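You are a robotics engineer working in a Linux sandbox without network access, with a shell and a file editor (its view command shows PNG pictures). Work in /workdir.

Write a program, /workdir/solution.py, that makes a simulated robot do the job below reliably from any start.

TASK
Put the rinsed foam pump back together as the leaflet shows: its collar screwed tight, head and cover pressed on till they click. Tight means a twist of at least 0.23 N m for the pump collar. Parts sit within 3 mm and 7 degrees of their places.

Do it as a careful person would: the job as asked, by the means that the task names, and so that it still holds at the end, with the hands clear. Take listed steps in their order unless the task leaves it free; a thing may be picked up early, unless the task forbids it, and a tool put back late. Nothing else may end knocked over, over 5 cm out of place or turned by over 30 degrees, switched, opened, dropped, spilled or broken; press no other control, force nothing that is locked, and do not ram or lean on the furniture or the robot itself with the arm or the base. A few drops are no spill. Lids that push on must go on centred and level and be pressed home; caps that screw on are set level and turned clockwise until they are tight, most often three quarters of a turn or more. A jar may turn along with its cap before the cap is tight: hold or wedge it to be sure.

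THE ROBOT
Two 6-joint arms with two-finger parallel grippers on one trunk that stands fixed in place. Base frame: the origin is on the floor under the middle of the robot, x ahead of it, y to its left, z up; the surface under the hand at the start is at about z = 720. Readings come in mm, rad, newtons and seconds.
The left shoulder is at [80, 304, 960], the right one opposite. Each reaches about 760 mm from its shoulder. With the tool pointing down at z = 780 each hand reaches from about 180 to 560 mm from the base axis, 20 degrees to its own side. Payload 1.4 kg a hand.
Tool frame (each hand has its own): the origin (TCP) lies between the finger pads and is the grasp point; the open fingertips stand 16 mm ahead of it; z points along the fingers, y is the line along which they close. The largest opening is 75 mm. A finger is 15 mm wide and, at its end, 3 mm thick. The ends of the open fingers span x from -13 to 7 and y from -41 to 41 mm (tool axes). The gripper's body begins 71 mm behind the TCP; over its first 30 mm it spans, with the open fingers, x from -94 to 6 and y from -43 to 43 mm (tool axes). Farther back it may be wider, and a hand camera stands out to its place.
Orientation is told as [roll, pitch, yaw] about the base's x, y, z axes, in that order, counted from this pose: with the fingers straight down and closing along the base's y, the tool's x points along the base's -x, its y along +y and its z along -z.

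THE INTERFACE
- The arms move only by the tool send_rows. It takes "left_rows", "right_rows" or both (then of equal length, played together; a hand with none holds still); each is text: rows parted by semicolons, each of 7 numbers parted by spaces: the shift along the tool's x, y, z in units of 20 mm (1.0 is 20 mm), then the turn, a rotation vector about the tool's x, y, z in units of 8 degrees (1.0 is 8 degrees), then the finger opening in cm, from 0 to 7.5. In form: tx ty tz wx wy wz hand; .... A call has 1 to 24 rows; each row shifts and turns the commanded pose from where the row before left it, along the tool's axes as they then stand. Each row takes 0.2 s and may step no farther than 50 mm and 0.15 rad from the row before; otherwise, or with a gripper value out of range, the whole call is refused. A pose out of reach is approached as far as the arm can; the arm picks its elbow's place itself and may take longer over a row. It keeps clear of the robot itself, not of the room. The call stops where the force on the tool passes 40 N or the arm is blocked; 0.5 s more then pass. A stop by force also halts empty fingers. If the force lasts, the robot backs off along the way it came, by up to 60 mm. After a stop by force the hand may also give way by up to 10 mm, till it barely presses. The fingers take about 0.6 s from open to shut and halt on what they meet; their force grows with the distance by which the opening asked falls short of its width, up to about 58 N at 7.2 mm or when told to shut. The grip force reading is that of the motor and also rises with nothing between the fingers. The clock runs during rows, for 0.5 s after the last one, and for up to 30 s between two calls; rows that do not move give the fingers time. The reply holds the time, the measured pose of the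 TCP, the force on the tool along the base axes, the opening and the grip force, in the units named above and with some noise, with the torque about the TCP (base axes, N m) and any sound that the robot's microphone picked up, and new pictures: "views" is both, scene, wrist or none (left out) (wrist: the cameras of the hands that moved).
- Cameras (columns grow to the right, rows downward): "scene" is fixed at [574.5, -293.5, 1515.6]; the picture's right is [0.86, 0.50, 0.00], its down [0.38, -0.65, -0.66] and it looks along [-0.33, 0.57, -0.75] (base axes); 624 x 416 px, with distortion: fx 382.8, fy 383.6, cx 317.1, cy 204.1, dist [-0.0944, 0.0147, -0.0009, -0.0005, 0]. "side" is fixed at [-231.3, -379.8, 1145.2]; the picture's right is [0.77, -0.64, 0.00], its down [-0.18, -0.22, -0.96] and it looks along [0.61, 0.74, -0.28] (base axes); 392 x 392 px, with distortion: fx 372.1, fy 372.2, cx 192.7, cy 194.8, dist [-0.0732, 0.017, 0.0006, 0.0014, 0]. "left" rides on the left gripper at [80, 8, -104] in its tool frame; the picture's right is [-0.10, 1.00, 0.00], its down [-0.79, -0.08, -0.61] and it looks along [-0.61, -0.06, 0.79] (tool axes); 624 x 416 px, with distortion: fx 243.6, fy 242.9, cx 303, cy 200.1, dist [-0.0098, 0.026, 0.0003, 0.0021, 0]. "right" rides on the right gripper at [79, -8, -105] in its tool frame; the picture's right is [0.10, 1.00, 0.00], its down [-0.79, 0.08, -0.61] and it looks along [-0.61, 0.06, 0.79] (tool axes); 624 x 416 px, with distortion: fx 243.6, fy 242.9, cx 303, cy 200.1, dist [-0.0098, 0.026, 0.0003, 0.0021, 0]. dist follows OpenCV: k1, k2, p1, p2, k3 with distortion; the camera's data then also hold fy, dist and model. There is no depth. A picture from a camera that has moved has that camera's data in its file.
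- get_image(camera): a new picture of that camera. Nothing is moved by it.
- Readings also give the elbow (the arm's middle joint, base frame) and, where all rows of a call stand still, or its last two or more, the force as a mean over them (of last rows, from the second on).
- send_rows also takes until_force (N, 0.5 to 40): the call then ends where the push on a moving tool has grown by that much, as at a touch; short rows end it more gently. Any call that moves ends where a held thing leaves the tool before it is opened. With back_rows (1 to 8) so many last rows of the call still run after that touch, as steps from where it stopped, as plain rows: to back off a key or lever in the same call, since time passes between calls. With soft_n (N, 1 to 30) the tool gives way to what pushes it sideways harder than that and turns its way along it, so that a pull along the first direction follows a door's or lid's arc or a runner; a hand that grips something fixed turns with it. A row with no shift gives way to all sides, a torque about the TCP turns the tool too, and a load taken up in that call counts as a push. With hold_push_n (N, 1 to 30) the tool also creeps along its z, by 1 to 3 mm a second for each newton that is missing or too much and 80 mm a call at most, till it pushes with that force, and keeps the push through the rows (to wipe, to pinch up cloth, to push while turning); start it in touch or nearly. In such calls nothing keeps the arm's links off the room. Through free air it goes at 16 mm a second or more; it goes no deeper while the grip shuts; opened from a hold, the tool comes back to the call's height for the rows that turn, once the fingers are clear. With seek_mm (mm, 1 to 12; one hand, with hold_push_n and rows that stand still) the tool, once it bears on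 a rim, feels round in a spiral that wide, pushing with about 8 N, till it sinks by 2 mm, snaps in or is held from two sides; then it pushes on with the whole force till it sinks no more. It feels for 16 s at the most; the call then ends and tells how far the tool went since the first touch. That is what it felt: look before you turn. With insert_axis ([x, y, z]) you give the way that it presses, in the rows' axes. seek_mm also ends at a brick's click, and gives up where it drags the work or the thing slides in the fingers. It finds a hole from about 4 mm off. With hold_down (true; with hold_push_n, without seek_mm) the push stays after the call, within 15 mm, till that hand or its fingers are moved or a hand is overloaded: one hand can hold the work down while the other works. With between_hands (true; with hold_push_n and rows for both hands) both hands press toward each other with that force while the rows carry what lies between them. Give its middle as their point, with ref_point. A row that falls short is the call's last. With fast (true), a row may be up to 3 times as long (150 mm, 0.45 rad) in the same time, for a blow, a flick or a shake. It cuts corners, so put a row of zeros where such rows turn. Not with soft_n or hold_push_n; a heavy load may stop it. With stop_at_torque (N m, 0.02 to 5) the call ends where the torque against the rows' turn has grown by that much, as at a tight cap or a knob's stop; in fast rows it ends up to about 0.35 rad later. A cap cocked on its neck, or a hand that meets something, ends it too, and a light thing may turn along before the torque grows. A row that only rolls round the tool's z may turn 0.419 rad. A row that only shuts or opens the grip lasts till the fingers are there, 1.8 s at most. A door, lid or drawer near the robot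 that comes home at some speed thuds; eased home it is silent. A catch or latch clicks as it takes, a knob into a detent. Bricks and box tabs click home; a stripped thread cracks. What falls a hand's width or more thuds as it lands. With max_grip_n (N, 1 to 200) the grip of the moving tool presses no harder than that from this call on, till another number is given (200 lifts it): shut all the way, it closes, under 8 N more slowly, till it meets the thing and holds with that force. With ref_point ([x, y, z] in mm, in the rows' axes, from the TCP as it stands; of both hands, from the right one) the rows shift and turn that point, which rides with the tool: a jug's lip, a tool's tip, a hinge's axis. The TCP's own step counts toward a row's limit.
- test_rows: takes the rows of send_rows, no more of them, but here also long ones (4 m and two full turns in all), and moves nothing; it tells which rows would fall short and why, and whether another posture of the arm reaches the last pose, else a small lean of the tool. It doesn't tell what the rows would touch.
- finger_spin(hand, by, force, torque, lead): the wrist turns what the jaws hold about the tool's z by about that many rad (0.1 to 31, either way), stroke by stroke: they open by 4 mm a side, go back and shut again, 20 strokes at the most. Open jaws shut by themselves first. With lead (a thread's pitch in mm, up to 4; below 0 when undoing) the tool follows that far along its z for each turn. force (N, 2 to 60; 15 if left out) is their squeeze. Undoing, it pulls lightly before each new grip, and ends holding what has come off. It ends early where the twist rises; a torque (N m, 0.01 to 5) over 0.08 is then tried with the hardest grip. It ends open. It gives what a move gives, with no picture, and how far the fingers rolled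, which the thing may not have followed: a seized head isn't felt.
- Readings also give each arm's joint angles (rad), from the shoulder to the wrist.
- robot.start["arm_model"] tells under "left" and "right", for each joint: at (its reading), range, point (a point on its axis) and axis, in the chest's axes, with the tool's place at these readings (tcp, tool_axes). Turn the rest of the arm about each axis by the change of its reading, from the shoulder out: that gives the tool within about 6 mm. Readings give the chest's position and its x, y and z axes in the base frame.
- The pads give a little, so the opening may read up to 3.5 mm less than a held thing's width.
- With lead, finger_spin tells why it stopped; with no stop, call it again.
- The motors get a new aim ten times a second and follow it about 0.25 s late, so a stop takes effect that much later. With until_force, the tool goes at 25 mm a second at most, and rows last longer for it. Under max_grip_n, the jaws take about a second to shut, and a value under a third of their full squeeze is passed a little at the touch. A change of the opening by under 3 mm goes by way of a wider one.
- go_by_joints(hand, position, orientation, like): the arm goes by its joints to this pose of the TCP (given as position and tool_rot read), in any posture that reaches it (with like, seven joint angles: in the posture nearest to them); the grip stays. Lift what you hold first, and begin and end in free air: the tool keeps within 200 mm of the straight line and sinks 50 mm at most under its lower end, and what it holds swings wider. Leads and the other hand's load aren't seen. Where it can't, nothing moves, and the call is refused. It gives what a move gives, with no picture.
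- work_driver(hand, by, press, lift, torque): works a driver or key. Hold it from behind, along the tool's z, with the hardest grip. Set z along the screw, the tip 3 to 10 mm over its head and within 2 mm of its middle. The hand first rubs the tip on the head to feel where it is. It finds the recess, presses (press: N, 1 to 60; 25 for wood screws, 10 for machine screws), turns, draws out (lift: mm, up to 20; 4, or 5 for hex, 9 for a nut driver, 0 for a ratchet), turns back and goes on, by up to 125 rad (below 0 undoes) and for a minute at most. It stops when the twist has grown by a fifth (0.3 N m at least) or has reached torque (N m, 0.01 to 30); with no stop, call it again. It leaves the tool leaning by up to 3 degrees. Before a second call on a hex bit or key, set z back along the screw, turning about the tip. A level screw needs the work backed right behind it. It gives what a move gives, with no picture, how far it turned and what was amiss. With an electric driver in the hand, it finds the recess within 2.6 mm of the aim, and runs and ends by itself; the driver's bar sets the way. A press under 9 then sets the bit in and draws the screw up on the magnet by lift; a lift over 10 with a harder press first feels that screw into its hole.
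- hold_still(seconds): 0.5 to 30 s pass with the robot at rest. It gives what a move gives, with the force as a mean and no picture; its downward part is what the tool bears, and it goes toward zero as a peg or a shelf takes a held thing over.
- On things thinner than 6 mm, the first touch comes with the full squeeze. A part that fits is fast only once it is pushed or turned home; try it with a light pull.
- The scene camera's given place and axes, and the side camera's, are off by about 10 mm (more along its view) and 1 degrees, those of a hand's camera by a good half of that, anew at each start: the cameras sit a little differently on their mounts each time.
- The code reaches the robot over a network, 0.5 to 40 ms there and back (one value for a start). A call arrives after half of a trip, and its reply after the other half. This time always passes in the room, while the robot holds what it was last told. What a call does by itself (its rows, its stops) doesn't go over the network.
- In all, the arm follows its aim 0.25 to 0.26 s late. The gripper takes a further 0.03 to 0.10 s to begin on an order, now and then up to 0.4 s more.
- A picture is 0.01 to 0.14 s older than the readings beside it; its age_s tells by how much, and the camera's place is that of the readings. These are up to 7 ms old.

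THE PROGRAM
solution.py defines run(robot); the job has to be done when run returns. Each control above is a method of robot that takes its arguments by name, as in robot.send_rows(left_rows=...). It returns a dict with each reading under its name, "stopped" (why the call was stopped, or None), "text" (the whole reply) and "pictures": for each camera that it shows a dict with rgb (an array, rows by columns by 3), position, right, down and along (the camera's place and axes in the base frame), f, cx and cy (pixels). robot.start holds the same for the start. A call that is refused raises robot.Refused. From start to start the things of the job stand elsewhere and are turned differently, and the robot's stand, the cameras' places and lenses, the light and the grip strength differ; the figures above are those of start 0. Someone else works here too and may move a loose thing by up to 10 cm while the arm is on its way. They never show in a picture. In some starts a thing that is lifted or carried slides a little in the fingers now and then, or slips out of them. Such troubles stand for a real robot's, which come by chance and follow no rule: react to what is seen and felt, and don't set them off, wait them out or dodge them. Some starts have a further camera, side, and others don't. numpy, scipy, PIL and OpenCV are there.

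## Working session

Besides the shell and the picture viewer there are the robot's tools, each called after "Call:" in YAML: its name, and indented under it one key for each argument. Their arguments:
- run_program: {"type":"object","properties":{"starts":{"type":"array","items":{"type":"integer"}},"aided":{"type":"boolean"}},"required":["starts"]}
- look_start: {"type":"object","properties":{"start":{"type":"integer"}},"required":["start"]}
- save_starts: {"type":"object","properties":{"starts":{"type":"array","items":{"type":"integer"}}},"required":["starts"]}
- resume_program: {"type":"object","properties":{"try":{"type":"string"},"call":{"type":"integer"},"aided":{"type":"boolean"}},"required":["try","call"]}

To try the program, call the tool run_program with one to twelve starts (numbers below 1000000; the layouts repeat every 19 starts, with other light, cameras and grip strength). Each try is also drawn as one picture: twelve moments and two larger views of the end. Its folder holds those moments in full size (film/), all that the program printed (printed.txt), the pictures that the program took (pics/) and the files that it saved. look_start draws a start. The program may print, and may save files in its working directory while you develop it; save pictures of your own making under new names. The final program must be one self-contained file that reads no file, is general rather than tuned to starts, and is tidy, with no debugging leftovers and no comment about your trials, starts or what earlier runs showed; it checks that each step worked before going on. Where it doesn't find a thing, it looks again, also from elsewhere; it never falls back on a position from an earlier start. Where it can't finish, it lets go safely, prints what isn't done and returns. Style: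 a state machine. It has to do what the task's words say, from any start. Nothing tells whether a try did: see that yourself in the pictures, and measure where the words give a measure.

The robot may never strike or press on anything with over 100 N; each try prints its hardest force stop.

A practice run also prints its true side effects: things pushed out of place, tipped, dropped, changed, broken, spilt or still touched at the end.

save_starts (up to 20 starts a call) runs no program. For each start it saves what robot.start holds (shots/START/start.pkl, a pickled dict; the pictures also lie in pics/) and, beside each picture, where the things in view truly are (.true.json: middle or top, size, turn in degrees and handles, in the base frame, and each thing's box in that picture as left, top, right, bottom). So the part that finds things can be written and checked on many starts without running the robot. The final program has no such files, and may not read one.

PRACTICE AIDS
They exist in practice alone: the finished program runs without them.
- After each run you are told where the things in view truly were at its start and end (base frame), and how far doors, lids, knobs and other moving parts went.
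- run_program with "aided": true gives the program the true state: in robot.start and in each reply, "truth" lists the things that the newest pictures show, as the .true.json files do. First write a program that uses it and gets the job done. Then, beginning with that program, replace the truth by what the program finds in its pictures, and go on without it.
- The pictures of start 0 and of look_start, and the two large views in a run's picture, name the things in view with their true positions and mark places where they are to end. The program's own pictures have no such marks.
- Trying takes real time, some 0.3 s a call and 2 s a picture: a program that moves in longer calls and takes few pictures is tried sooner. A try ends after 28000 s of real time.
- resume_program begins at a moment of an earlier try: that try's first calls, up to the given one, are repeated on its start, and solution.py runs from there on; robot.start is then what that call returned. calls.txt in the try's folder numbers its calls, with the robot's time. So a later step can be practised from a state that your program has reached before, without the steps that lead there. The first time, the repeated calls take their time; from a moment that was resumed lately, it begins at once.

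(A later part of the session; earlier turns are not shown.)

```bash
cd /workdir; ls; ls dev dev/src; wc -l dev/src/*; cat solution.py; cat dev/build.sh
```

```text
dev
pics
runs
shots
solution.py
start0
dev:
E.pkl
__pycache__
arm.py
base.py
both.sh
build.sh
cache.py
crop.py
devrun.py
dumps.py
ed.py
errfit.py
errfit2.py
errs.pkl
errs.py
exp_hold.py
fing.pkl
fingers.py
logrobot.py
mont.py
ov.py
phys.py
pics.py
pump.py
reach.py
show.py
src
src_v1
src_v2
src_v3
surveys
t1.py
t_body.py
t_body2.py
t_cage.py
t_cmp.py
t_dry.py
t_fine.py
t_fine2.py
t_fine3.py
t_grip.py
t_hold.py
t_look.py
t_mem.py
t_ortho.py
t_plan.py
t_scene.py
t_spr.py
t_survey.py
t_top.py
truth.py
vis.py

dev/src:
1_geometry.py
2_parts.py
3_vision.py
4_room.py
5_arm.py
6_plans.py
7_job.py
   190 dev/src/1_geometry.py
   164 dev/src/2_parts.py
   393 dev/src/3_vision.py
   249 dev/src/4_room.py
   242 dev/src/5_arm.py
   273 dev/src/6_plans.py
   778 dev/src/7_job.py
  2289 total
import sys; sys.path.insert(0,'/workdir/dev')
import devrun; from devrun import *
def hook(job):
    choose=job.choose
    def ch():
        job.pump=[BOTTLE,BARREL]
        if job.carrier:
            a=job.carrier; v,=job.link.look(a); b=a.held()[0]; s=refine([v],best_shift([v],b,grid(span(8,1),span(8,1),[0]))); trace('seen',v,s,b); return None
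        return choose()
    job.choose=ch
def run(robot): devrun.run(robot,6,hook)
#!/bin/sh
cd /workdir/dev; cat src/[0-9]*.py > pump.py
```

```bash
cd /workdir/dev/src; cat 1_geometry.py 2_parts.py
```

```text
"""Puts a foam pump back together with two arms.

The hand cameras survey the table; the same pictures calibrate the soft arms. Each part is then
picked, measured in the hand against the pump by both cameras, lowered in, and checked. Lengths are
in mm, angles in rad, and positions in the base frame unless a name says otherwise.
"""
from dataclasses import dataclass, replace
from itertools import islice, product

import cv2
import numpy as np
from scipy.optimize import least_squares
from scipy.sparse.csgraph import dijkstra
from scipy.spatial.distance import cdist
from scipy.spatial.transform import Rotation

TABLE = 720.0
UP = np.array([0.0, 0.0, 1.0])
DOWN = np.diag([-1.0, 1.0, -1.0])


class Setback(Exception):
    """A step did not work out; the state machine looks again and retries."""


# ---------------------------------------------------------------- geometry

def norm(v):
    return np.sqrt(np.einsum("...i,...i", v, v))


def unit(v):
    return v / np.maximum(norm(v), 1e-9)[..., None]


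def turn(vector):
    return Rotation.from_rotvec(vector).as_matrix()


def turn_vector(matrix):
    return Rotation.from_matrix(matrix).as_rotvec()


def about(axis, angle):
    angle = np.asarray(angle, float)
    rot = np.zeros(angle.shape + (3, 3))
    i, j = (axis + 1) % 3, (axis + 2) % 3
    rot[..., axis, axis] = 1
    rot[..., i, i] = rot[..., j, j] = np.cos(angle)
    rot[..., j, i], rot[..., i, j] = np.sin(angle), -np.sin(angle)
    return rot


def facing(yaw, lean=0.0, roll=0.0):
    """Tool axes with the fingers leaning from straight down toward the heading yaw."""
    return about(2, yaw) @ about(1, -np.asarray(lean)) @ about(0, roll) @ DOWN


def frame(axis):
    """Right-handed axes whose z is the given one; y is level, and the base's y where z is about plumb."""
    x = unit(np.cross([0, 1, 0] if abs(axis[2]) > 0.94 else np.cross(UP, axis), axis))
    return np.c_[x, np.cross(axis, x), axis]


def angle_between(a, b):
    return np.arctan2(norm(np.cross(a, b)), a @ b)


def swing_onto(a, b):
    """The shortest rotation that takes the direction a to b."""
    return turn(unit(np.cross(a, b)) * angle_between(a, b))


def circle(count):
    return np.arange(count) * 2 * np.pi / count


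def grid(*axes):
    return np.stack(np.meshgrid(*axes, indexing="ij"), -1).reshape(-1, len(axes)).astype(float)


def span(half, step):
    return np.arange(-int(half / step), int(half / step) + 1) * step


# ---------------------------------------------------------------- the arm's build

JOINT_LOW = np.array([-2.5, -1.536, -1.536, -3.107, -1.536, -2.059])
JOINT_HIGH = np.array([2.5, 2.059, 1.483, -0.035, 1.536, 2.059])
LINKS = np.array([264.0, np.hypot(245, 60), 74.0])
ELBOW_BEND = np.arctan2(245, 60)
TO_WRIST = np.array([-44.0, 0.0, -166.2])
FINGERTIP = 16.0
ERROR_SPREAD = np.repeat([4.0, 2.0, 10.0, 1.0], [6, 3, 3, 3])


def forward(base, q):
    """TCP, tool axes, and the places of shoulder, elbow and the two wrist joints."""
    pitch = np.cumsum(q[..., 1:4], -1) + [0, ELBOW_BEND, np.pi]
    zero = np.zeros(q.shape[:-1] + (1,))
    out = 20 + np.concatenate([zero, np.cumsum(LINKS * np.sin(pitch), -1)], -1)
    high = np.concatenate([zero, np.cumsum(LINKS * np.cos(pitch), -1)], -1)
    chain = base + np.stack([out * np.cos(q[..., :1]), out * np.sin(q[..., :1]), high], -1)
    rot = (about(2, q[..., 0]) @ about(1, pitch[..., 2] - np.pi)
           @ about(0, q[..., 4]) @ about(2, q[..., 5]) @ DOWN)
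    return chain[..., 3, :] - rot @ TO_WRIST, rot, chain


def inverse(base, tcp, rot):
    wrist = tcp + rot @ TO_WRIST - base
    heading = np.arctan2(wrist[..., 1], wrist[..., 0])
    m = about(2, -heading) @ rot @ DOWN
    pitch = np.arctan2(m[..., 0, 2], m[..., 2, 2])
    out = norm(wrist[..., :2]) - 20 + LINKS[2] * np.sin(pitch)
    high = wrist[..., 2] + LINKS[2] * np.cos(pitch)
    upper, fore = LINKS[:2]
    bend = np.arccos(np.clip((out ** 2 + high ** 2 - upper ** 2 - fore ** 2) / (2 * upper * fore), -1, 1))
    shoulder = np.arctan2(out, high) - np.arctan2(fore * np.sin(bend), upper + fore * np.cos(bend))
    elbow = bend - ELBOW_BEND
    return np.stack([heading, shoulder, elbow, pitch - shoulder - elbow,
                     -np.arcsin(np.clip(m[..., 1, 2], -1, 1)), np.arctan2(m[..., 1, 0], m[..., 1, 1])], -1)


def joint_room(q):
    """How far the joints are from their limits and the elbow from being stretched."""
    return np.minimum(np.minimum(q - JOINT_LOW, JOINT_HIGH - q).min(-1), 0.6 * (q[..., 2] + ELBOW_BEND - 0.2))


def joint_error(error, q):
    """What the true joints differ from the read ones: six offsets and three sags, in 0.01 rad."""
    tcp, rot, chain = forward(np.zeros(3), q)
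    weight = tcp + rot @ [-44, 0, -120]
    out = np.stack([np.cos(q[..., 0]), np.sin(q[..., 0]), 0 * q[..., 0]], -1)
    lever = ((weight[..., None, :] - chain[..., :3, :]) * out[..., None, :]).sum(-1) / 300
    change = np.zeros(q.shape) + error[:6]
    change[..., 1:4] += error[6:9] * (lever - [0.9, 0.5, 0])
    return change / 100


def finger_balls():
    """Balls (x, y, z, radius) that fill the finger on the tool's +y side when it is shut."""
    balls = []
    for z in (13.5, 8, 1, -8, -19, -32, -47, -61):
        far = np.interp(z, [-62, -42, 16], [-94, -57, -6.5])
        radius = np.interp(z, [-53, -11, 16], [12.5, 3.7, 2.0])
        count = 2 + int((6.6 - far) / (2 * radius + 6))
        balls += [(x, radius, z, radius) for x in np.linspace(6.6 - radius, far + radius, count)]
    return np.array(balls)


FINGER_BALLS = finger_balls()
PALM_BALLS = np.vstack([np.c_[grid([-81, -56, -31, -6], [-31, 0, 31], [-86]), np.full(12, 17.0)],
                        [(-44, 0, -125, 40), (-44, 0, -160, 42)]])
CAMERA_BALLS = np.array([(86, 0, -113, 24), (50, 0, -125, 10), (20, 0, -130, 10)], float)

# The outlines of the two fingers as the left hand's camera sees them when they are shut.
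FINGER_OUTLINES = np.array([
    [(6.88, -24.8, -59.48), (6.57, -25.04, -52.77), (6.62, -7.36, -10.89), (6.46, -2.81, 15.36),
     (6.75, -0.11, 16.69), (-6.76, 0.32, 15.32), (-56.66, -2.73, -41.62)],
    [(4.31, 24.9, -60.95), (5.98, 23.6, -48.44), (6.57, 7.35, -10.92), (6.44, 2.81, 15.36),
     (6.74, 0.16, 16.66), (-6.8, -0.34, 15.3), (-46.93, 1.91, -30.59)]])


def hand_balls(gap):
    """Groups of balls in tool axes: two fingers, the palm, the camera."""
    finger = FINGER_BALLS + [0, gap / 2, 0, 0]
    return [finger, finger * [1, -1, 1, 1], PALM_BALLS, CAMERA_BALLS]


def link_balls(chain):
    """Balls along the upper arm, the forearm and the wrist, with the wrist's motor."""
    elbow, knuckle, wrist = chain[..., 1, :], chain[..., 2, :], chain[..., 3, :]
    along = unit(knuckle - elbow)
    level = unit((knuckle - chain[..., 0, :]) * [1, 1, 0])
    side = np.cross(UP, level)
    back = np.cross(along, side)
    motor = np.cross(unit(wrist - knuckle), side)
    centres = [chain[..., 0, :] * (1 - f) + elbow * f for f in (0.5, 0.75, 1)]
    centres += [elbow * (1 - f) + knuckle * f + back * 50 * (1 - f) for f in (0.15, 0.35, 0.55, 0.78, 1)]
    centres += [wrist, wrist + motor * 58]
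    centres = np.stack(centres, -2)
    return np.concatenate([centres, np.full(centres.shape[:-1] + (1,), 44.0)], -1)


def carried(balls, tcp, rot):
    """Balls in tool axes, placed at one pose or at many."""
    centres = tcp[..., None, :] + balls[:, :3] @ np.swapaxes(rot, -1, -2)
    return np.concatenate([centres, np.broadcast_to(balls[:, 3:], centres.shape[:-1] + (1,))], -1)


# ---------------------------------------------------------------- the parts

class Kind:
    """A part as a solid of revolution.

    The profile, (radius, height), runs from the foot up the outside and down the inside. The tint
    is the mix of red, green and blue in which the part is brighter than its surroundings (none for
    a part that is told by its fine texture), and contrast is by about how much at least. The part is
    held with squeeze newtons at the first of the heights pinches, and at any of them to be set down again.
    """

    def __init__(self, name, profile, tint, contrast, pinches=(0.0,), squeeze=0.0, clear=False):
        self.name, self.contrast, self.squeeze, self.clear = name, contrast, squeeze, clear
        self.pinches, self.pinch = pinches, pinches[0]
        self.profile = np.array(profile, float)
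        self.tint = None if tint is None else np.array(tint, np.float32)
        self.radius, self.height = self.profile.max(0)
        self.stands = self.height < 5 * self.profile[1, 0]
        section = np.zeros((int(self.height * 5) + 12, int(self.radius * 5) + 12), np.uint8)
        corners = self.profile - (self.profile[:, :1] == 0) * [1, 0]
        cv2.fillPoly(section, [np.round((corners * 5 + [0, 5]) * 16).astype(np.int32)], 1, shift=4)
        self.section = section > 0
        self.core = cv2.erode(section, np.ones((3, 3), np.uint8), borderType=cv2.BORDER_REPLICATE) > 0
        self.field = cv2.distanceTransform(1 - np.pad(section, ((150, 150), (0, 150))), cv2.DIST_L2, 0) / 5
        self.known_edges = {}

    def width_at(self, height):
        return 2 * self.radius_at(height - 3, height + 3)

    def radius_at(self, low, high):
        rows = self.section[max(int(low * 5) + 5, 0):max(int(high * 5) + 6, 0)]
        return np.nonzero(rows.any(0))[0].max() / 5 if rows.any() else 0.0

    def distance(self, radial, height):
        cell = np.stack([height * 5 + 155, radial * 5], -1)
        inside = np.clip(cell, 0, np.array(self.field.shape) - 1)
        row, column = np.moveaxis(np.round(inside).astype(int), -1, 0)
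        return np.hypot(self.field[row, column], norm(cell - inside) / 5)

    def hit(self, section, starts, ways, reach):
        points = starts[:, None] + reach[None, :, None] * ways[:, None]
        row = np.clip(np.round(points[..., 2] * 5 + 5).astype(int), 0, section.shape[0] - 1)
        column = np.minimum(np.round(norm(points[..., :2]) * 5).astype(int), section.shape[1] - 1)
        return section[row, column].any(1)

    def edges(self, eye):
        """Points, tangents and outward ways (zero off the outline) of the edges seen from eye."""
        sight = eye - UP * self.height / 2
        key = (round(np.arctan2(sight[2], norm(sight[:2])) / 0.03), round(np.log(max(norm(sight), 60)) / 0.06))
        if key not in self.known_edges:
            rise, distance = key[0] * 0.03, np.exp(key[1] * 0.06)
            spot = distance * np.array([abs(np.cos(rise)), 0, np.sin(rise)]) + UP * self.height / 2
            self.known_edges[key] = self.trace_edges(spot, distance / 100)
        return self.known_edges[key] @ about(2, np.arctan2(eye[1], eye[0])).T

    def trace_edges(self, eye, step):
        def swept(pairs, angles):
            return np.stack(np.broadcast_arrays(pairs[..., 0] * np.cos(angles), pairs[..., 0] * np.sin(angles),
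                                                pairs[..., 1]), -1)

        runs = np.diff(self.profile, axis=0)
        normals = unit(runs[:, ::-1] * [1, -1])
        found = []
        for k, (start, run, normal) in enumerate(zip(self.profile, runs, normals)):
            cosine = (start[0] - normal[1] * (eye[2] - start[1]) / max(normal[0], 1e-6)) / eye[0]
            if normal[0] > 1e-3 and abs(cosine) < 1:
                count = max(1, int(norm(run) / step))
                line = start + (np.arange(count)[:, None] + 0.5) / count * run
                for angle in np.arccos(cosine) * np.array([[1], [-1]]) * np.ones(count):
                    found.append([swept(line, angle), swept(unit(run), angle), swept(normal, angle)])
            before = normals[k - 1]
            if k and start[0] > 0 and before[0] * normal[1] > before[1] * normal[0]:
                count = max(6, int(2 * np.pi * start[0] / step))
                angle = (np.arange(count) + 0.5) * 2 * np.pi / count
                ring = swept(start, angle)
                lit = [((eye - ring) * swept(n, angle)).sum(1) > 0 for n in (before, normal)]
                rim = lit[0] != lit[1]
                keep = rim | (lit[0] & lit[1] & (before @ normal < 0.8))
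                tangent = swept(np.array([1.0, 0]), angle + np.pi / 2)
                found.append([ring[keep], tangent[keep], (swept(before + normal, angle) * rim[:, None])[keep]])
        points, tangents, normals = np.concatenate(found, 1)
        sight = unit(eye - points)
        reach = np.arange(0.8, np.hypot(self.height, 2 * self.radius), 0.8)
        outward = unit(np.cross(tangents, sight))
        outward *= np.sign((outward * normals).sum(1))[:, None]
        outward[self.hit(self.section, points + 0.8 * outward, sight, np.r_[-reach, reach])] = 0
        return np.array([points, tangents, outward])[:, ~self.hit(self.core, points, sight, reach)]

    def rests(self):
        """Ways to lie on the table other than upright: the axis' slope and the middle's height."""
        hull = cv2.convexHull(np.vstack([self.profile, self.profile * [-1, 1]]).astype(np.float32))[:, 0]
        middle = np.array([0, self.height / 2])
        found = []
        for a, b in zip(hull, np.roll(hull, -1, 0)):
            inward = unit((b - a)[::-1] * [1, -1])
            inward *= np.sign(inward @ (middle - a))
            if norm(b - a) > 0.3 * self.height and inward[0] >= 0 and inward[1] < 0.9:
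                found.append((np.arccos(np.clip(inward[1], -1, 1)), inward @ (middle - a)))
        return found


GREY = (0.33, 0.33, 0.33)
BOTTLE = Kind("bottle", [(0, 0), (27, 0), (29, 2), (29, 88), (26.8, 96), (19.5, 103), (19.5, 118), (16.6, 118),
                         (16.6, 100), (26, 88), (26, 3), (0, 3)], GREY, 0.1, pinches=(111, 75, 45), squeeze=30)
BARREL = Kind("barrel", [(0, 0), (2.5, 0), (2.5, 44), (7.5, 48), (7.5, 74), (16, 82), (16, 106), (19, 106), (19, 114),
                         (14.3, 114), (14.3, 83), (5.8, 75), (5.8, 50), (0, 50)], (-1, 0, 1), 0.15, pinches=(110, 88, 60), squeeze=35)
SPRING = Kind("spring", [(0, 0), (4.9, 0), (4.9, 36), (0, 36)], None, 0.1, pinches=(32, 18), squeeze=10)
PIN = Kind("pin", [(0, 0), (0.8, 0), (2.5, 4.5), (2.5, 26), (4.8, 26), (4.8, 28.5), (2.5, 28.5), (2.5, 44), (1.5, 46), (0, 46)],
           (1, -0.5, -0.5), 0.15, pinches=(42, 14), squeeze=12)
PISTON = Kind("piston", [(0, 0), (13.5, 0), (13.5, 10), (6.2, 10), (6.2, 47.2), (4, 47.2), (4, 12), (0, 12)],
              (-0.5, 1, -0.5), 0.1, pinches=(38, 24), squeeze=35)
COLLAR = Kind("collar", [(20.5, 0), (25.4, 0), (25.4, 14.4), (23, 14.4), (23, 24), (10, 24), (10, 30.3), (6.8, 30.3),
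                         (6.8, 20.5), (20.5, 20.5), (20.5, 0)], (0.5, 0.5, -1), 0.2, pinches=(9.5,), squeeze=35)
MESH = Kind("mesh", [(0, 0), (3.5, 0), (3.5, 10), (6, 10), (6, 20), (0, 20)], (1, 0, -1), 0.2, pinches=(18, 14), squeeze=20)
HEAD = Kind("head", [(6.3, 0), (9.2, 0), (9.2, 20), (15.5, 22), (15.5, 28), (14, 29.4), (0, 29.4), (0, 21), (6.3, 21),
                     (6.3, 0)], (-0.33, -0.33, -0.33), 0.15, pinches=(23,), squeeze=35)
COVER = Kind("cover", [(0, 0), (26, 0), (26, 52), (24, 54), (0, 54)], GREY, 0.03, pinches=(33, 20), squeeze=35, clear=True)
HOUSING = Kind("housing", [(0, 0), (29, 0), (29, 115), (22, 127), (0, 130)], (-1, 0, 1), 0.06, clear=True)

# The leaflet's order, with the height of each part's foot over the table in the finished pump.
SEAT = {BOTTLE: 0.0, BARREL: 12.0, SPRING: 62.0, PIN: 72.0, PISTON: 100.5, COLLAR: 105.8, MESH: 138.0,
        HEAD: 137.0, COVER: 120.2}
PUMP_BELOW_MESH = tuple(SEAT)[:6]
HOLDER_PLATE, HOLDER_RAIL = 5.0, 20.0


@dataclass
class Body:
    """A part where it is believed to be. What lies under floor is hidden in something else."""
    kind: Kind
    middle: np.ndarray
    axis: np.ndarray
    floor: float = -np.inf
    score: float = 0.0

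    def at(self, height):
        return self.middle + self.axis * (height - self.kind.height / 2)

    @property
    def upright(self):
        return self.axis[2] > 0.94

    def moved(self, shift, rot=np.eye(3)):
        return Body(self.kind, shift + rot @ self.middle, rot @ self.axis, score=self.score)

    def distance(self, points):
        offset = points - self.at(0)
        height = offset @ self.axis
        return self.kind.distance(norm(offset - height[..., None] * self.axis), height)

    def balls(self):
        """Small balls that trace the part's skin from inside."""
        found = []
        for height in np.linspace(2, self.kind.height - 2, 2 + int(self.kind.height / 12)):
            radius = self.kind.radius_at(height - 2, height + 2)
            ring = about(2, circle(8 if radius > 8 else 1))[:, :, 0] @ frame(self.axis).T * (radius - 2) * (radius > 8)
            found += [np.r_[self.at(height) + spoke, 2.0] for spoke in ring]
        return np.array(found)


def standing(kind, xy, foot=0.0, floor=-np.inf):
    return Body(kind, np.array([xy[0], xy[1], TABLE + foot + kind.height / 2]), UP, TABLE + floor)
```

```bash
cd /workdir/dev/src; cat 3_vision.py
```

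```text
# ---------------------------------------------------------------- pictures

class Lens:
    def __init__(self, picture):
        self.focal = np.array([picture["f"], picture.get("fy", picture["f"])], float)
        self.centre = np.array([picture["cx"], picture["cy"]], float)
        self.bend = picture.get("dist", [0.0] * 5)

    def pixels(self, points):
        depth = np.maximum(points[..., 2], 0.3 * norm(points[..., :2]) + 1e-6)
        x, y = points[..., 0] / depth, points[..., 1] / depth
        r = x * x + y * y
        k1, k2, p1, p2, k3 = self.bend
        gain = 1 + r * (k1 + r * (k2 + r * k3))
        return np.stack([x * gain + 2 * p1 * x * y + p2 * (r + 2 * x * x),
                         y * gain + p1 * (r + 2 * y * y) + 2 * p2 * x * y], -1) * self.focal + self.centre

    def ray(self, pixel):
        ray = np.r_[(pixel - self.centre) / self.focal, 1.0]
        for _ in range(12):
            ray[:2] += 0.8 * (pixel - self.pixels(ray)) / self.focal
        return unit(ray)


def sample(image, pixels, outside=0.0):
    flat = pixels.reshape(-1, 2).astype(np.float32)
    padded = np.vstack([flat, np.zeros((1024 - len(flat) % 1024, 2), np.float32)]).reshape(-1, 1024, 2)
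    values = cv2.remap(image, padded, None, cv2.INTER_LINEAR, borderValue=outside)
    return values.ravel()[:len(flat)].reshape(pixels.shape[:-1])


def find_edges(image, pixels, normals, reach, signed=True):
    """Along each normal, the offset of the image's nearest steep fall, and its steepness."""
    steps = span(reach + 1.5, 0.5)
    lines = pixels[:, None] + steps[None, :, None] * normals[:, None]
    beside = 0.8 * normals[:, None, ::-1] * [1, -1]
    values = (2 * sample(image, lines) + sample(image, lines + beside) + sample(image, lines - beside)) / 4
    fall = values[:, :-2] - values[:, 2:]
    fall = (fall[:, :-2] + 2 * fall[:, 1:-1] + fall[:, 2:]) / 4
    fall = fall if signed else np.abs(fall)
    steps = steps[3:-3]
    before, here, after = fall[:, :-2], fall[:, 1:-1], fall[:, 2:]
    merit = np.where((here >= before) & (here >= after), here, 0) * np.exp(-0.5 * (steps / reach) ** 2)
    best = np.arange(len(pixels)), merit.argmax(1)
    offset = steps[best[1]] + 0.25 * (before - after)[best] / np.minimum((before - 2 * here + after)[best], -1e-6)
    found = merit[best] > 0
    return offset * found, here[best] * found


def find_mount(picture, eye, axes, side, gap):
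    """Corrects a hand camera's place in its tool frame by the outline of the fingers."""
    lens = Lens(picture)
    dark = -np.log(picture["rgb"].astype(np.float32).mean(2) + 20)
    points, tangents, hands = [], [], []
    for outline, way in zip(FINGER_OUTLINES, (-1, 1)):
        corners = (outline + [0, way * gap / 2, 0]) * [1, side, 1]
        for a, b in zip(corners, corners[1:]):
            count = int(np.clip(norm(b - a) / 3.5, 1, 14))
            points += [a + f * (b - a) for f in (np.arange(count) + 1.5) / (count + 2)]
            tangents += [unit(b - a)] * count
            hands += [-way * side] * count
    points, tangents, hands = np.array(points), np.array(tangents), np.array(hands)

    def outline_at(change):
        rot = axes @ turn(change[3:] / 100)
        pixels = lens.pixels((points - eye - change[:3]) @ rot)
        along = unit(lens.pixels((points + 0.1 * tangents - eye - change[:3]) @ rot) - pixels)
        return pixels, along[:, ::-1] * [1, -1] * hands[:, None]

    shifts = grid(span(14, 1.5), span(14, 1.5), span(24, 2)) @ axes.T
    pixels, normals = lens.pixels((points - eye - shifts[:, None]) @ axes), outline_at(np.zeros(6))[1]
    soft = cv2.GaussianBlur(dark, (0, 0), 1.5)
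    merit = np.minimum(sample(soft, pixels - 3 * normals) - sample(soft, pixels + 3 * normals), 0.6).mean(1)
    change = np.r_[shifts[merit.argmax()], 0, 0, 0]
    dark = -picture["rgb"].astype(np.float32).mean(2)
    for reach in (6, 4, 3, 2, 1.5):
        pixels, normals = outline_at(change)
        offset, steep = find_edges(dark, pixels, normals, reach)
        found = pixels + offset[:, None] * normals
        change = least_squares(
            lambda c: np.r_[((outline_at(c)[0] - found) * normals).sum(1) * (steep > 6), c[:3] / 30, c[3:] / 3],
            change, loss="cauchy", f_scale=0.15 * reach).x
    return eye + change[:3], axes @ turn(change[3:] / 100)


class View:
    """A picture of a hand's camera, with the robot's own parts masked out."""

    def __init__(self, picture, arm):
        self.lens, self.arm, self.joints = Lens(picture), arm, arm.joints()
        self.raw, self.channels = picture["rgb"], {}
        sparse = self.raw[::3, ::3].astype(np.float32)
        lit = sparse[sparse.min(2) >= np.percentile(sparse.min(2), 55)] + 1
        self.white = np.median(lit / lit.mean(1, keepdims=True), 0) * max(np.percentile(lit.mean(1), 25), 30)
        self.place(np.zeros(3))
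        self.mask()

    @property
    def rgb(self):
        return self.raw * np.float32(1 / self.white)

    def place(self, shift):
        """Places the camera by the arm's present calibration, and by shift beyond that."""
        tcp, rot = self.arm.true_pose(self.joints)
        self.shift, self.eye, self.axes = shift, tcp + rot @ self.arm.eye + shift, rot @ self.arm.eye_axes

    def mask(self):
        hidden = np.zeros(self.raw.shape[:2], np.uint8)
        ring = unit(grid(*[(-1, -0.4, 0.4, 1)] * 3))
        for balls in [own + np.r_[self.shift, 0] for own in self.arm.outline()[:3]] + self.arm.other.outline():
            balls = balls[(balls[:, :3] - self.eye) @ self.axes[:, 2] > 15]
            if len(balls):
                rim = self.project(balls[:, None, :3] + (balls[:, None, 3:] + 0.7) * ring).reshape(-1, 2)
                cv2.fillConvexPoly(hidden, cv2.convexHull(np.clip(rim, -3000, 3000).astype(np.int32)), 1)
        hidden[[0, -1]] = hidden[:, [0, -1]] = 1
        self.open = 1 - cv2.dilate(hidden, np.ones((5, 5), np.uint8)).astype(np.float32)

    def project(self, points):
        return self.lens.pixels((points - self.eye) @ self.axes)

    def shows(self, points):
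        return sample(self.open, self.project(points)) > 0.5

    def channel(self, tint, blur=0.0):
        key = None if tint is None else tuple(tint), blur
        if key not in self.channels:
            if blur:
                image = cv2.GaussianBlur(self.channel(tint), (0, 0), blur)
            elif tint is None:
                image = 8 * np.sqrt(np.maximum(cv2.cornerMinEigenVal(np.log(self.rgb.mean(2) + 0.3), 3), 0))
                image = cv2.GaussianBlur(np.minimum(image, 0.5), (0, 0), 1.0)
            else:
                image = self.rgb @ np.float32(tint)
            self.channels = {**dict(list(self.channels.items())[-2:]), key: image}
        return self.channels[key]

    def grain(self):
        """The direction of even faint edges, as the cosine and sine of twice their normal's angle."""
        if "grain" not in self.channels:
            soft = cv2.GaussianBlur(np.log(self.rgb.mean(2) + 0.3), (0, 0), 1.0)
            down, right = np.gradient(soft)
            power = right * right + down * down + 0.008 ** 2
            self.channels["grain"] = (right * right - down * down) / power, 2 * right * down / power
        return self.channels["grain"]

    def normals(self, points, tangents, outward):
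        """Pixels of edge points and their normals in the picture, outward where that is known."""
        pixels = self.project(points)
        normals = unit(self.project(points + 0.1 * tangents) - pixels)[:, ::-1] * [1, -1]
        inward = ((self.project(points + 0.1 * outward) - pixels) * normals).sum(1) < 0
        return pixels, np.where(inward[:, None], -normals, normals)

    def edges_of(self, body, others=()):
        axes, foot = frame(body.axis), body.at(0)
        points, tangents, outward = body.kind.edges((self.eye - foot) @ axes) @ axes.T
        keep = (foot[2] + points[:, 2] > body.floor) & ~self.arm.room.behind_holder(self.eye, foot + points)
        for other in others:
            if other is not body and not other.kind.clear:
                keep[keep] = ~self.covered(foot + points[keep], other)
        return foot + points[keep], tangents[keep], outward[keep]

    def covered(self, points, body):
        """Which points lie behind an opaque body."""
        axes, foot = frame(body.axis), body.at(0)
        sight = (self.eye - points) @ axes
        reach = np.arange(1.5, 160, 1.5)
        return body.kind.hit(body.kind.section, (points - foot) @ axes, unit(sight), reach)

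    def sets_off(self, body):
        """Whether a part stands out as its tint says. A pale one does so only against the table."""
        return body.kind not in (BOTTLE, COVER) or unit(body.middle - self.eye)[2] < -0.7


# ---------------------------------------------------------------- finding things

def match(views, edges_in, tint, contrast, shifts, most=60, blur=1.0):
    """How well an outline fits the pictures at each shift: 1 for a clear edge all round in many views."""
    total, weight = np.zeros(len(shifts)), np.zeros(len(shifts))
    for view in views:
        points, tangents, outward = edges_in(view)
        chosen = np.nonzero(outward.any(1))[0]
        if len(chosen) < 4 or not view.shows(points[chosen].mean(0) + shifts[::7]).any():
            continue
        chosen = chosen[np.linspace(0, len(chosen) - 1, min(most, len(chosen))).astype(int)]
        normals = 1.6 * blur * view.normals(points[chosen], tangents[chosen], outward[chosen])[1]
        pixels = view.project((points[chosen] + shifts[:, None]).astype(np.float32))
        image, seen = view.channel(tint, blur), sample(view.open, pixels)
        step = np.tanh((sample(image, pixels - normals) - sample(image, pixels + normals)) / contrast)
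        share = min(1.0, 300 / norm(points.mean(0) - view.eye)) ** 2
        total += share * (step * seen).mean(1)
        weight += share * seen.mean(1)
    return total / (weight + 0.3)


def best_shift(views, body, shifts, **options):
    merit = match(views, lambda view: view.edges_of(body), body.kind.tint, body.kind.contrast, shifts, **options)
    return replace(body, middle=body.middle + shifts[merit.argmax()], score=merit.max())


def merits_among(view, body, others, shifts):
    """How well a body fits one view at each shift, counting less where little of it can be seen."""
    points, tangents, outward = view.edges_of(body, others)
    pale = body.kind in (BOTTLE, COVER)
    chosen = np.nonzero(view.shows(points) & (outward.any(1) | pale))[0]
    if len(chosen) < 4:
        return np.zeros(len(shifts))
    chosen = chosen[np.linspace(0, len(chosen) - 1, min(90 if pale else 50, len(chosen))).astype(int)]
    normals = view.normals(points[chosen], tangents[chosen], outward[chosen])[1]
    pixels = view.project((points[chosen] + shifts[:, None]).astype(np.float32))
    merit = 0.0
    if pale:
        (cosine, sine), (x, y) = view.grain(), normals.T
        merit = sample(cosine, pixels) * (x * x - y * y) + sample(sine, pixels) * 2 * x * y
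    if view.sets_off(body):
        image, normals = view.channel(body.kind.tint, 1.0), 1.6 * normals * outward[chosen].any(1)[:, None]
        step = np.tanh((sample(image, pixels - normals) - sample(image, pixels + normals)) / body.kind.contrast)
        merit = (merit + step) / (1 + 0.5 * pale)
    return (merit * sample(view.open, pixels)).sum(1) / (len(chosen) + 8)


def sightings(view, group, others, reach):
    """The few shifts at which a group of bodies fits a view best, their merits, and how firm each is.

    The last one stands for the group not being seen at all.
    """
    axes, steps = frame(unit(group[-1].middle - view.eye)), span(reach, 1)
    depths = span(reach, 6)
    shifts = grid(depths, steps, steps)[:, [1, 2, 0]] @ axes.T
    merits = sum(merits_among(view, body, others, shifts) for body in group).reshape(len(depths), -1)
    best = merits.max(0).astype(np.float32)
    peaks = np.nonzero(best == cv2.dilate(best.reshape(len(steps), -1), np.ones((5, 5))).ravel())[0]
    peaks = peaks[np.argsort(-best[peaks])[:6]]
    firm = axes @ np.diag(1 / np.array([1.2, 1.2, 10]) ** 2) @ axes.T
    return (np.vstack([shifts[merits.argmax(0)[peaks] * len(best) + peaks], np.zeros(3)]), np.r_[best[peaks], 0.12],
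            np.array([firm] * len(peaks) + [0 * firm]))


def likeliest(sighted, mixes, spreads):
    """The shifts that explain one of each set of sightings best, and the merits of those taken.

    Each set sees the sum of the unknown shifts that its row of mixes gives.
    """
    matrix, pull, cost = np.diag(1 / np.ravel(spreads) ** 2.0)[None], np.zeros((1, np.size(spreads))), np.zeros(1)
    for (shifts, merits, firm), mix in zip(sighted, mixes):
        seen, drawn = np.kron(mix, np.eye(3)), np.einsum("kij,kj->ki", firm, shifts)
        matrix = (matrix[:, None] + seen.T @ firm @ seen).reshape(-1, *matrix.shape[1:])
        pull = (pull[:, None] + drawn @ seen).reshape(-1, pull.shape[1])
        cost = (cost[:, None] + (drawn * shifts).sum(1) - 50 * merits).ravel()
    answers = np.linalg.solve(matrix, pull[..., None])[..., 0]
    best = (cost - (pull * answers).sum(1)).argmin()
    taken = np.unravel_index(best, [len(merits) for _, merits, _ in sighted])
    return answers[best].reshape(-1, 3), np.array([merits[k] for (_, merits, _), k in zip(sighted, taken)])


def measure(view, body, reach, others):
    """Edge points of a body, the normals and pixels at which they are found, and their weights."""
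    points, tangents, outward = view.edges_of(body, others)
    keep = view.shows(points) & (outward.any(1) | (reach < 2.2 and body.kind.tint is not None))
    outline = outward[keep].any(1)
    if outline.sum() < 4:
        return None
    pixels, normals = view.normals(points[keep], tangents[keep], outward[keep])
    offset, steep = find_edges(view.channel(body.kind.tint), pixels, normals, reach, view.sets_off(body))
    inner_offset, inner_steep = find_edges(view.channel(GREY), pixels, normals, reach, signed=False)
    usual = max(0.6 * np.percentile(steep[outline], 70), 0.25 * body.kind.contrast)
    weights = np.where(outline, np.clip(steep / usual, 0, 1), 0.4 * np.clip(inner_steep / 0.06, 0, 1)) ** 2
    found = pixels + np.where(outline, offset, inner_offset)[:, None] * normals
    return points[keep], normals, found, weights, outline


def fit(views, bodies, spreads, loose=(), reaches=(5, 3.5, 2.5, 1.5, 1.5)):
    """Moves bodies onto the edges in the views, and the cameras of the loose views with them.

    spreads holds for each body how far its middle may be off in x, y and z, and its axis in rad.
    Each body comes back with the share of its outline that was found as its score.
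    """
    start, bodies = bodies, [replace(body) for body in bodies]
    stiff = 1 / np.concatenate([np.r_[s, s[3], s[3]] for s in spreads] + [np.full(3, 5.0) for _ in loose]) ** 2
    for reach in reaches:
        hits, counts = np.zeros(len(bodies)), np.zeros(len(bodies))
        matrix = np.diag(stiff)
        pull = stiff * np.concatenate([np.r_[was.middle - now.middle, np.cross(now.axis, was.axis)]
                                       for was, now in zip(start, bodies)] + [-view.shift for view in loose])
        slopes, misses, weights = [np.zeros((0, len(stiff)))], [np.zeros(0)], [np.zeros(0)]
        for (k, body), view in product(enumerate(bodies), views):
            edges = measure(view, body, reach, bodies)
            if edges is None:
                continue
            points, normals, found, weight, outline = edges
            pixels = view.project(points)
            gain = np.stack([((view.project(points + 0.1 * e) - pixels) * normals).sum(1) * 10 for e in np.eye(3)], 1)
            slope = np.zeros((len(points), len(stiff)))
            slope[:, 6 * k:6 * k + 6] = np.c_[gain, np.cross(points - body.middle, gain)]
            if view in loose:
                column = 6 * len(bodies) + 3 * loose.index(view)
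                slope[:, column:column + 3] = -gain
            miss = ((found - pixels) * normals).sum(1)
            slopes, misses, weights = slopes + [slope], misses + [miss], weights + [weight]
            hits[k] += ((np.abs(miss) < 1.0) & (weight > 0.25) & outline).sum()
            counts[k] += outline.sum()
        slopes, misses, weights = np.vstack(slopes), np.concatenate(misses), np.concatenate(weights)
        change = np.zeros(len(stiff))
        for _ in range(4):
            trust = weights / (1 + ((misses - slopes @ change) / (0.3 * reach)) ** 2)
            change = np.linalg.solve(matrix + slopes.T @ (slopes * trust[:, None]), pull + slopes.T @ (trust * misses))
        for k, body in enumerate(bodies):
            body.middle = body.middle + change[6 * k:6 * k + 3]
            body.axis = turn(change[6 * k + 3:6 * k + 6]) @ body.axis
            body.score = hits[k] / (counts[k] + 3)
        for view, step in zip(loose, change[6 * len(bodies):].reshape(-1, 3)):
            view.place(view.shift + step)
    return bodies


def as_laid_out(kind, xy):
    """A part the way it is put ready: upright, and the pin in its holder."""
    return standing(kind, xy, HOLDER_PLATE, HOLDER_RAIL + 2) if kind is PIN else standing(kind, xy)


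def colour_masks(view):
    red, green, blue = np.moveaxis(view.rgb, 2, 0)
    light = red + green + blue + 0.25
    warm, leaf = (red - green) / light, (green - blue) / light
    return {PISTON: (green - np.maximum(red, blue)) / light > 0.06,
            COLLAR: (leaf > 0.14) & (green > 0.66 * red),
            MESH: (warm + leaf > 0.2) & (green < 0.62 * red) & (leaf > 0.06),
            PIN: (warm > 0.13) & (leaf < 0.04)}


def coloured_parts(view):
    """The standing, strongly coloured parts in a single picture whose camera may be well off."""
    found = []
    for kind, mask in colour_masks(view).items():
        _, _, stats, centres = cv2.connectedComponentsWithStats((mask & (view.open > 0.5)).astype(np.uint8))
        for area, centre in zip(stats[1:, 4], centres[1:]):
            ray = view.axes @ view.lens.ray(centre)
            if area < 8 or ray[2] > -0.3:
                continue
            body = as_laid_out(kind, (0, 0))
            level = body.middle[2] + (10 if kind is PIN else 0)
            distance = (level - view.eye[2]) / ray[2]
            size = area * (distance / view.lens.focal[0]) ** 2 * (ray @ view.axes[:, 2]) ** 3
            if 0.5 < size / (np.pi * kind.radius ** 2) < 4:
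                body.middle[:2] = (view.eye + distance * ray)[:2]
                body = best_shift([view], body, grid(span(10, 1), span(10, 1), [0]))
                body, = fit([view], [body], [(10, 10, 10, 0.01)], reaches=(2.5, 1.5, 1.5))
                if body.score > 0.55:
                    found.append(body)
    return found


def bearing(view, body):
    return view, body.kind, body.middle, view.project(body.middle)


def adjust(arms, bearings):
    """Fits the arms' errors so that all bearings of a standing part meet in one place."""
    kinds = list(dict.fromkeys(kind for _, kind, _, _ in bearings))
    heights = [as_laid_out(kind, (0, 0)).middle[2] for kind in kinds]
    places = [np.median([middle[:2] for _, k, middle, _ in bearings if k is kind], 0) for kind in kinds]
    groups = [[b for b in bearings if b[0].arm is arm] for arm in arms]

    def misses(x):
        middles = np.c_[x[30:].reshape(-1, 2), heights]
        out = []
        for arm, error, group in zip(arms, x[:30].reshape(2, 15), groups):
            out.append(0.3 * error / ERROR_SPREAD)
            if group:
                tcp, rot = arm.true_pose(np.array([b[0].joints for b in group]), error)
                sight = middles[[kinds.index(b[1]) for b in group]] - tcp - rot @ arm.eye
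                pixels = group[0][0].lens.pixels((sight[:, None] @ rot @ arm.eye_axes)[:, 0])
                out.append((pixels - [b[3] for b in group]).ravel())
        return np.concatenate(out)

    x = np.concatenate([arm.error for arm in arms] + places)
    for loss, scale in (("soft_l1", 3.0), ("cauchy", 1.0)):
        x = least_squares(misses, x, loss=loss, f_scale=scale).x
    for arm, error in zip(arms, x[:30].reshape(2, 15)):
        arm.error = error
    return dict(zip(kinds, x[30:].reshape(-1, 2)))


def agreeing(bearings, within):
    """For each kind, the largest group of bearings that point to about one place."""
    kept = []
    for kind in dict.fromkeys(b[1] for b in bearings):
        own = [b for b in bearings if b[1] is kind]
        places = np.array([b[2][:2] for b in own])
        near = norm(places[:, None] - places) < within
        kept += [b for b, close in zip(own, near[near.sum(1).argmax()]) if close and near.sum(1).max() > 1]
    return kept
```

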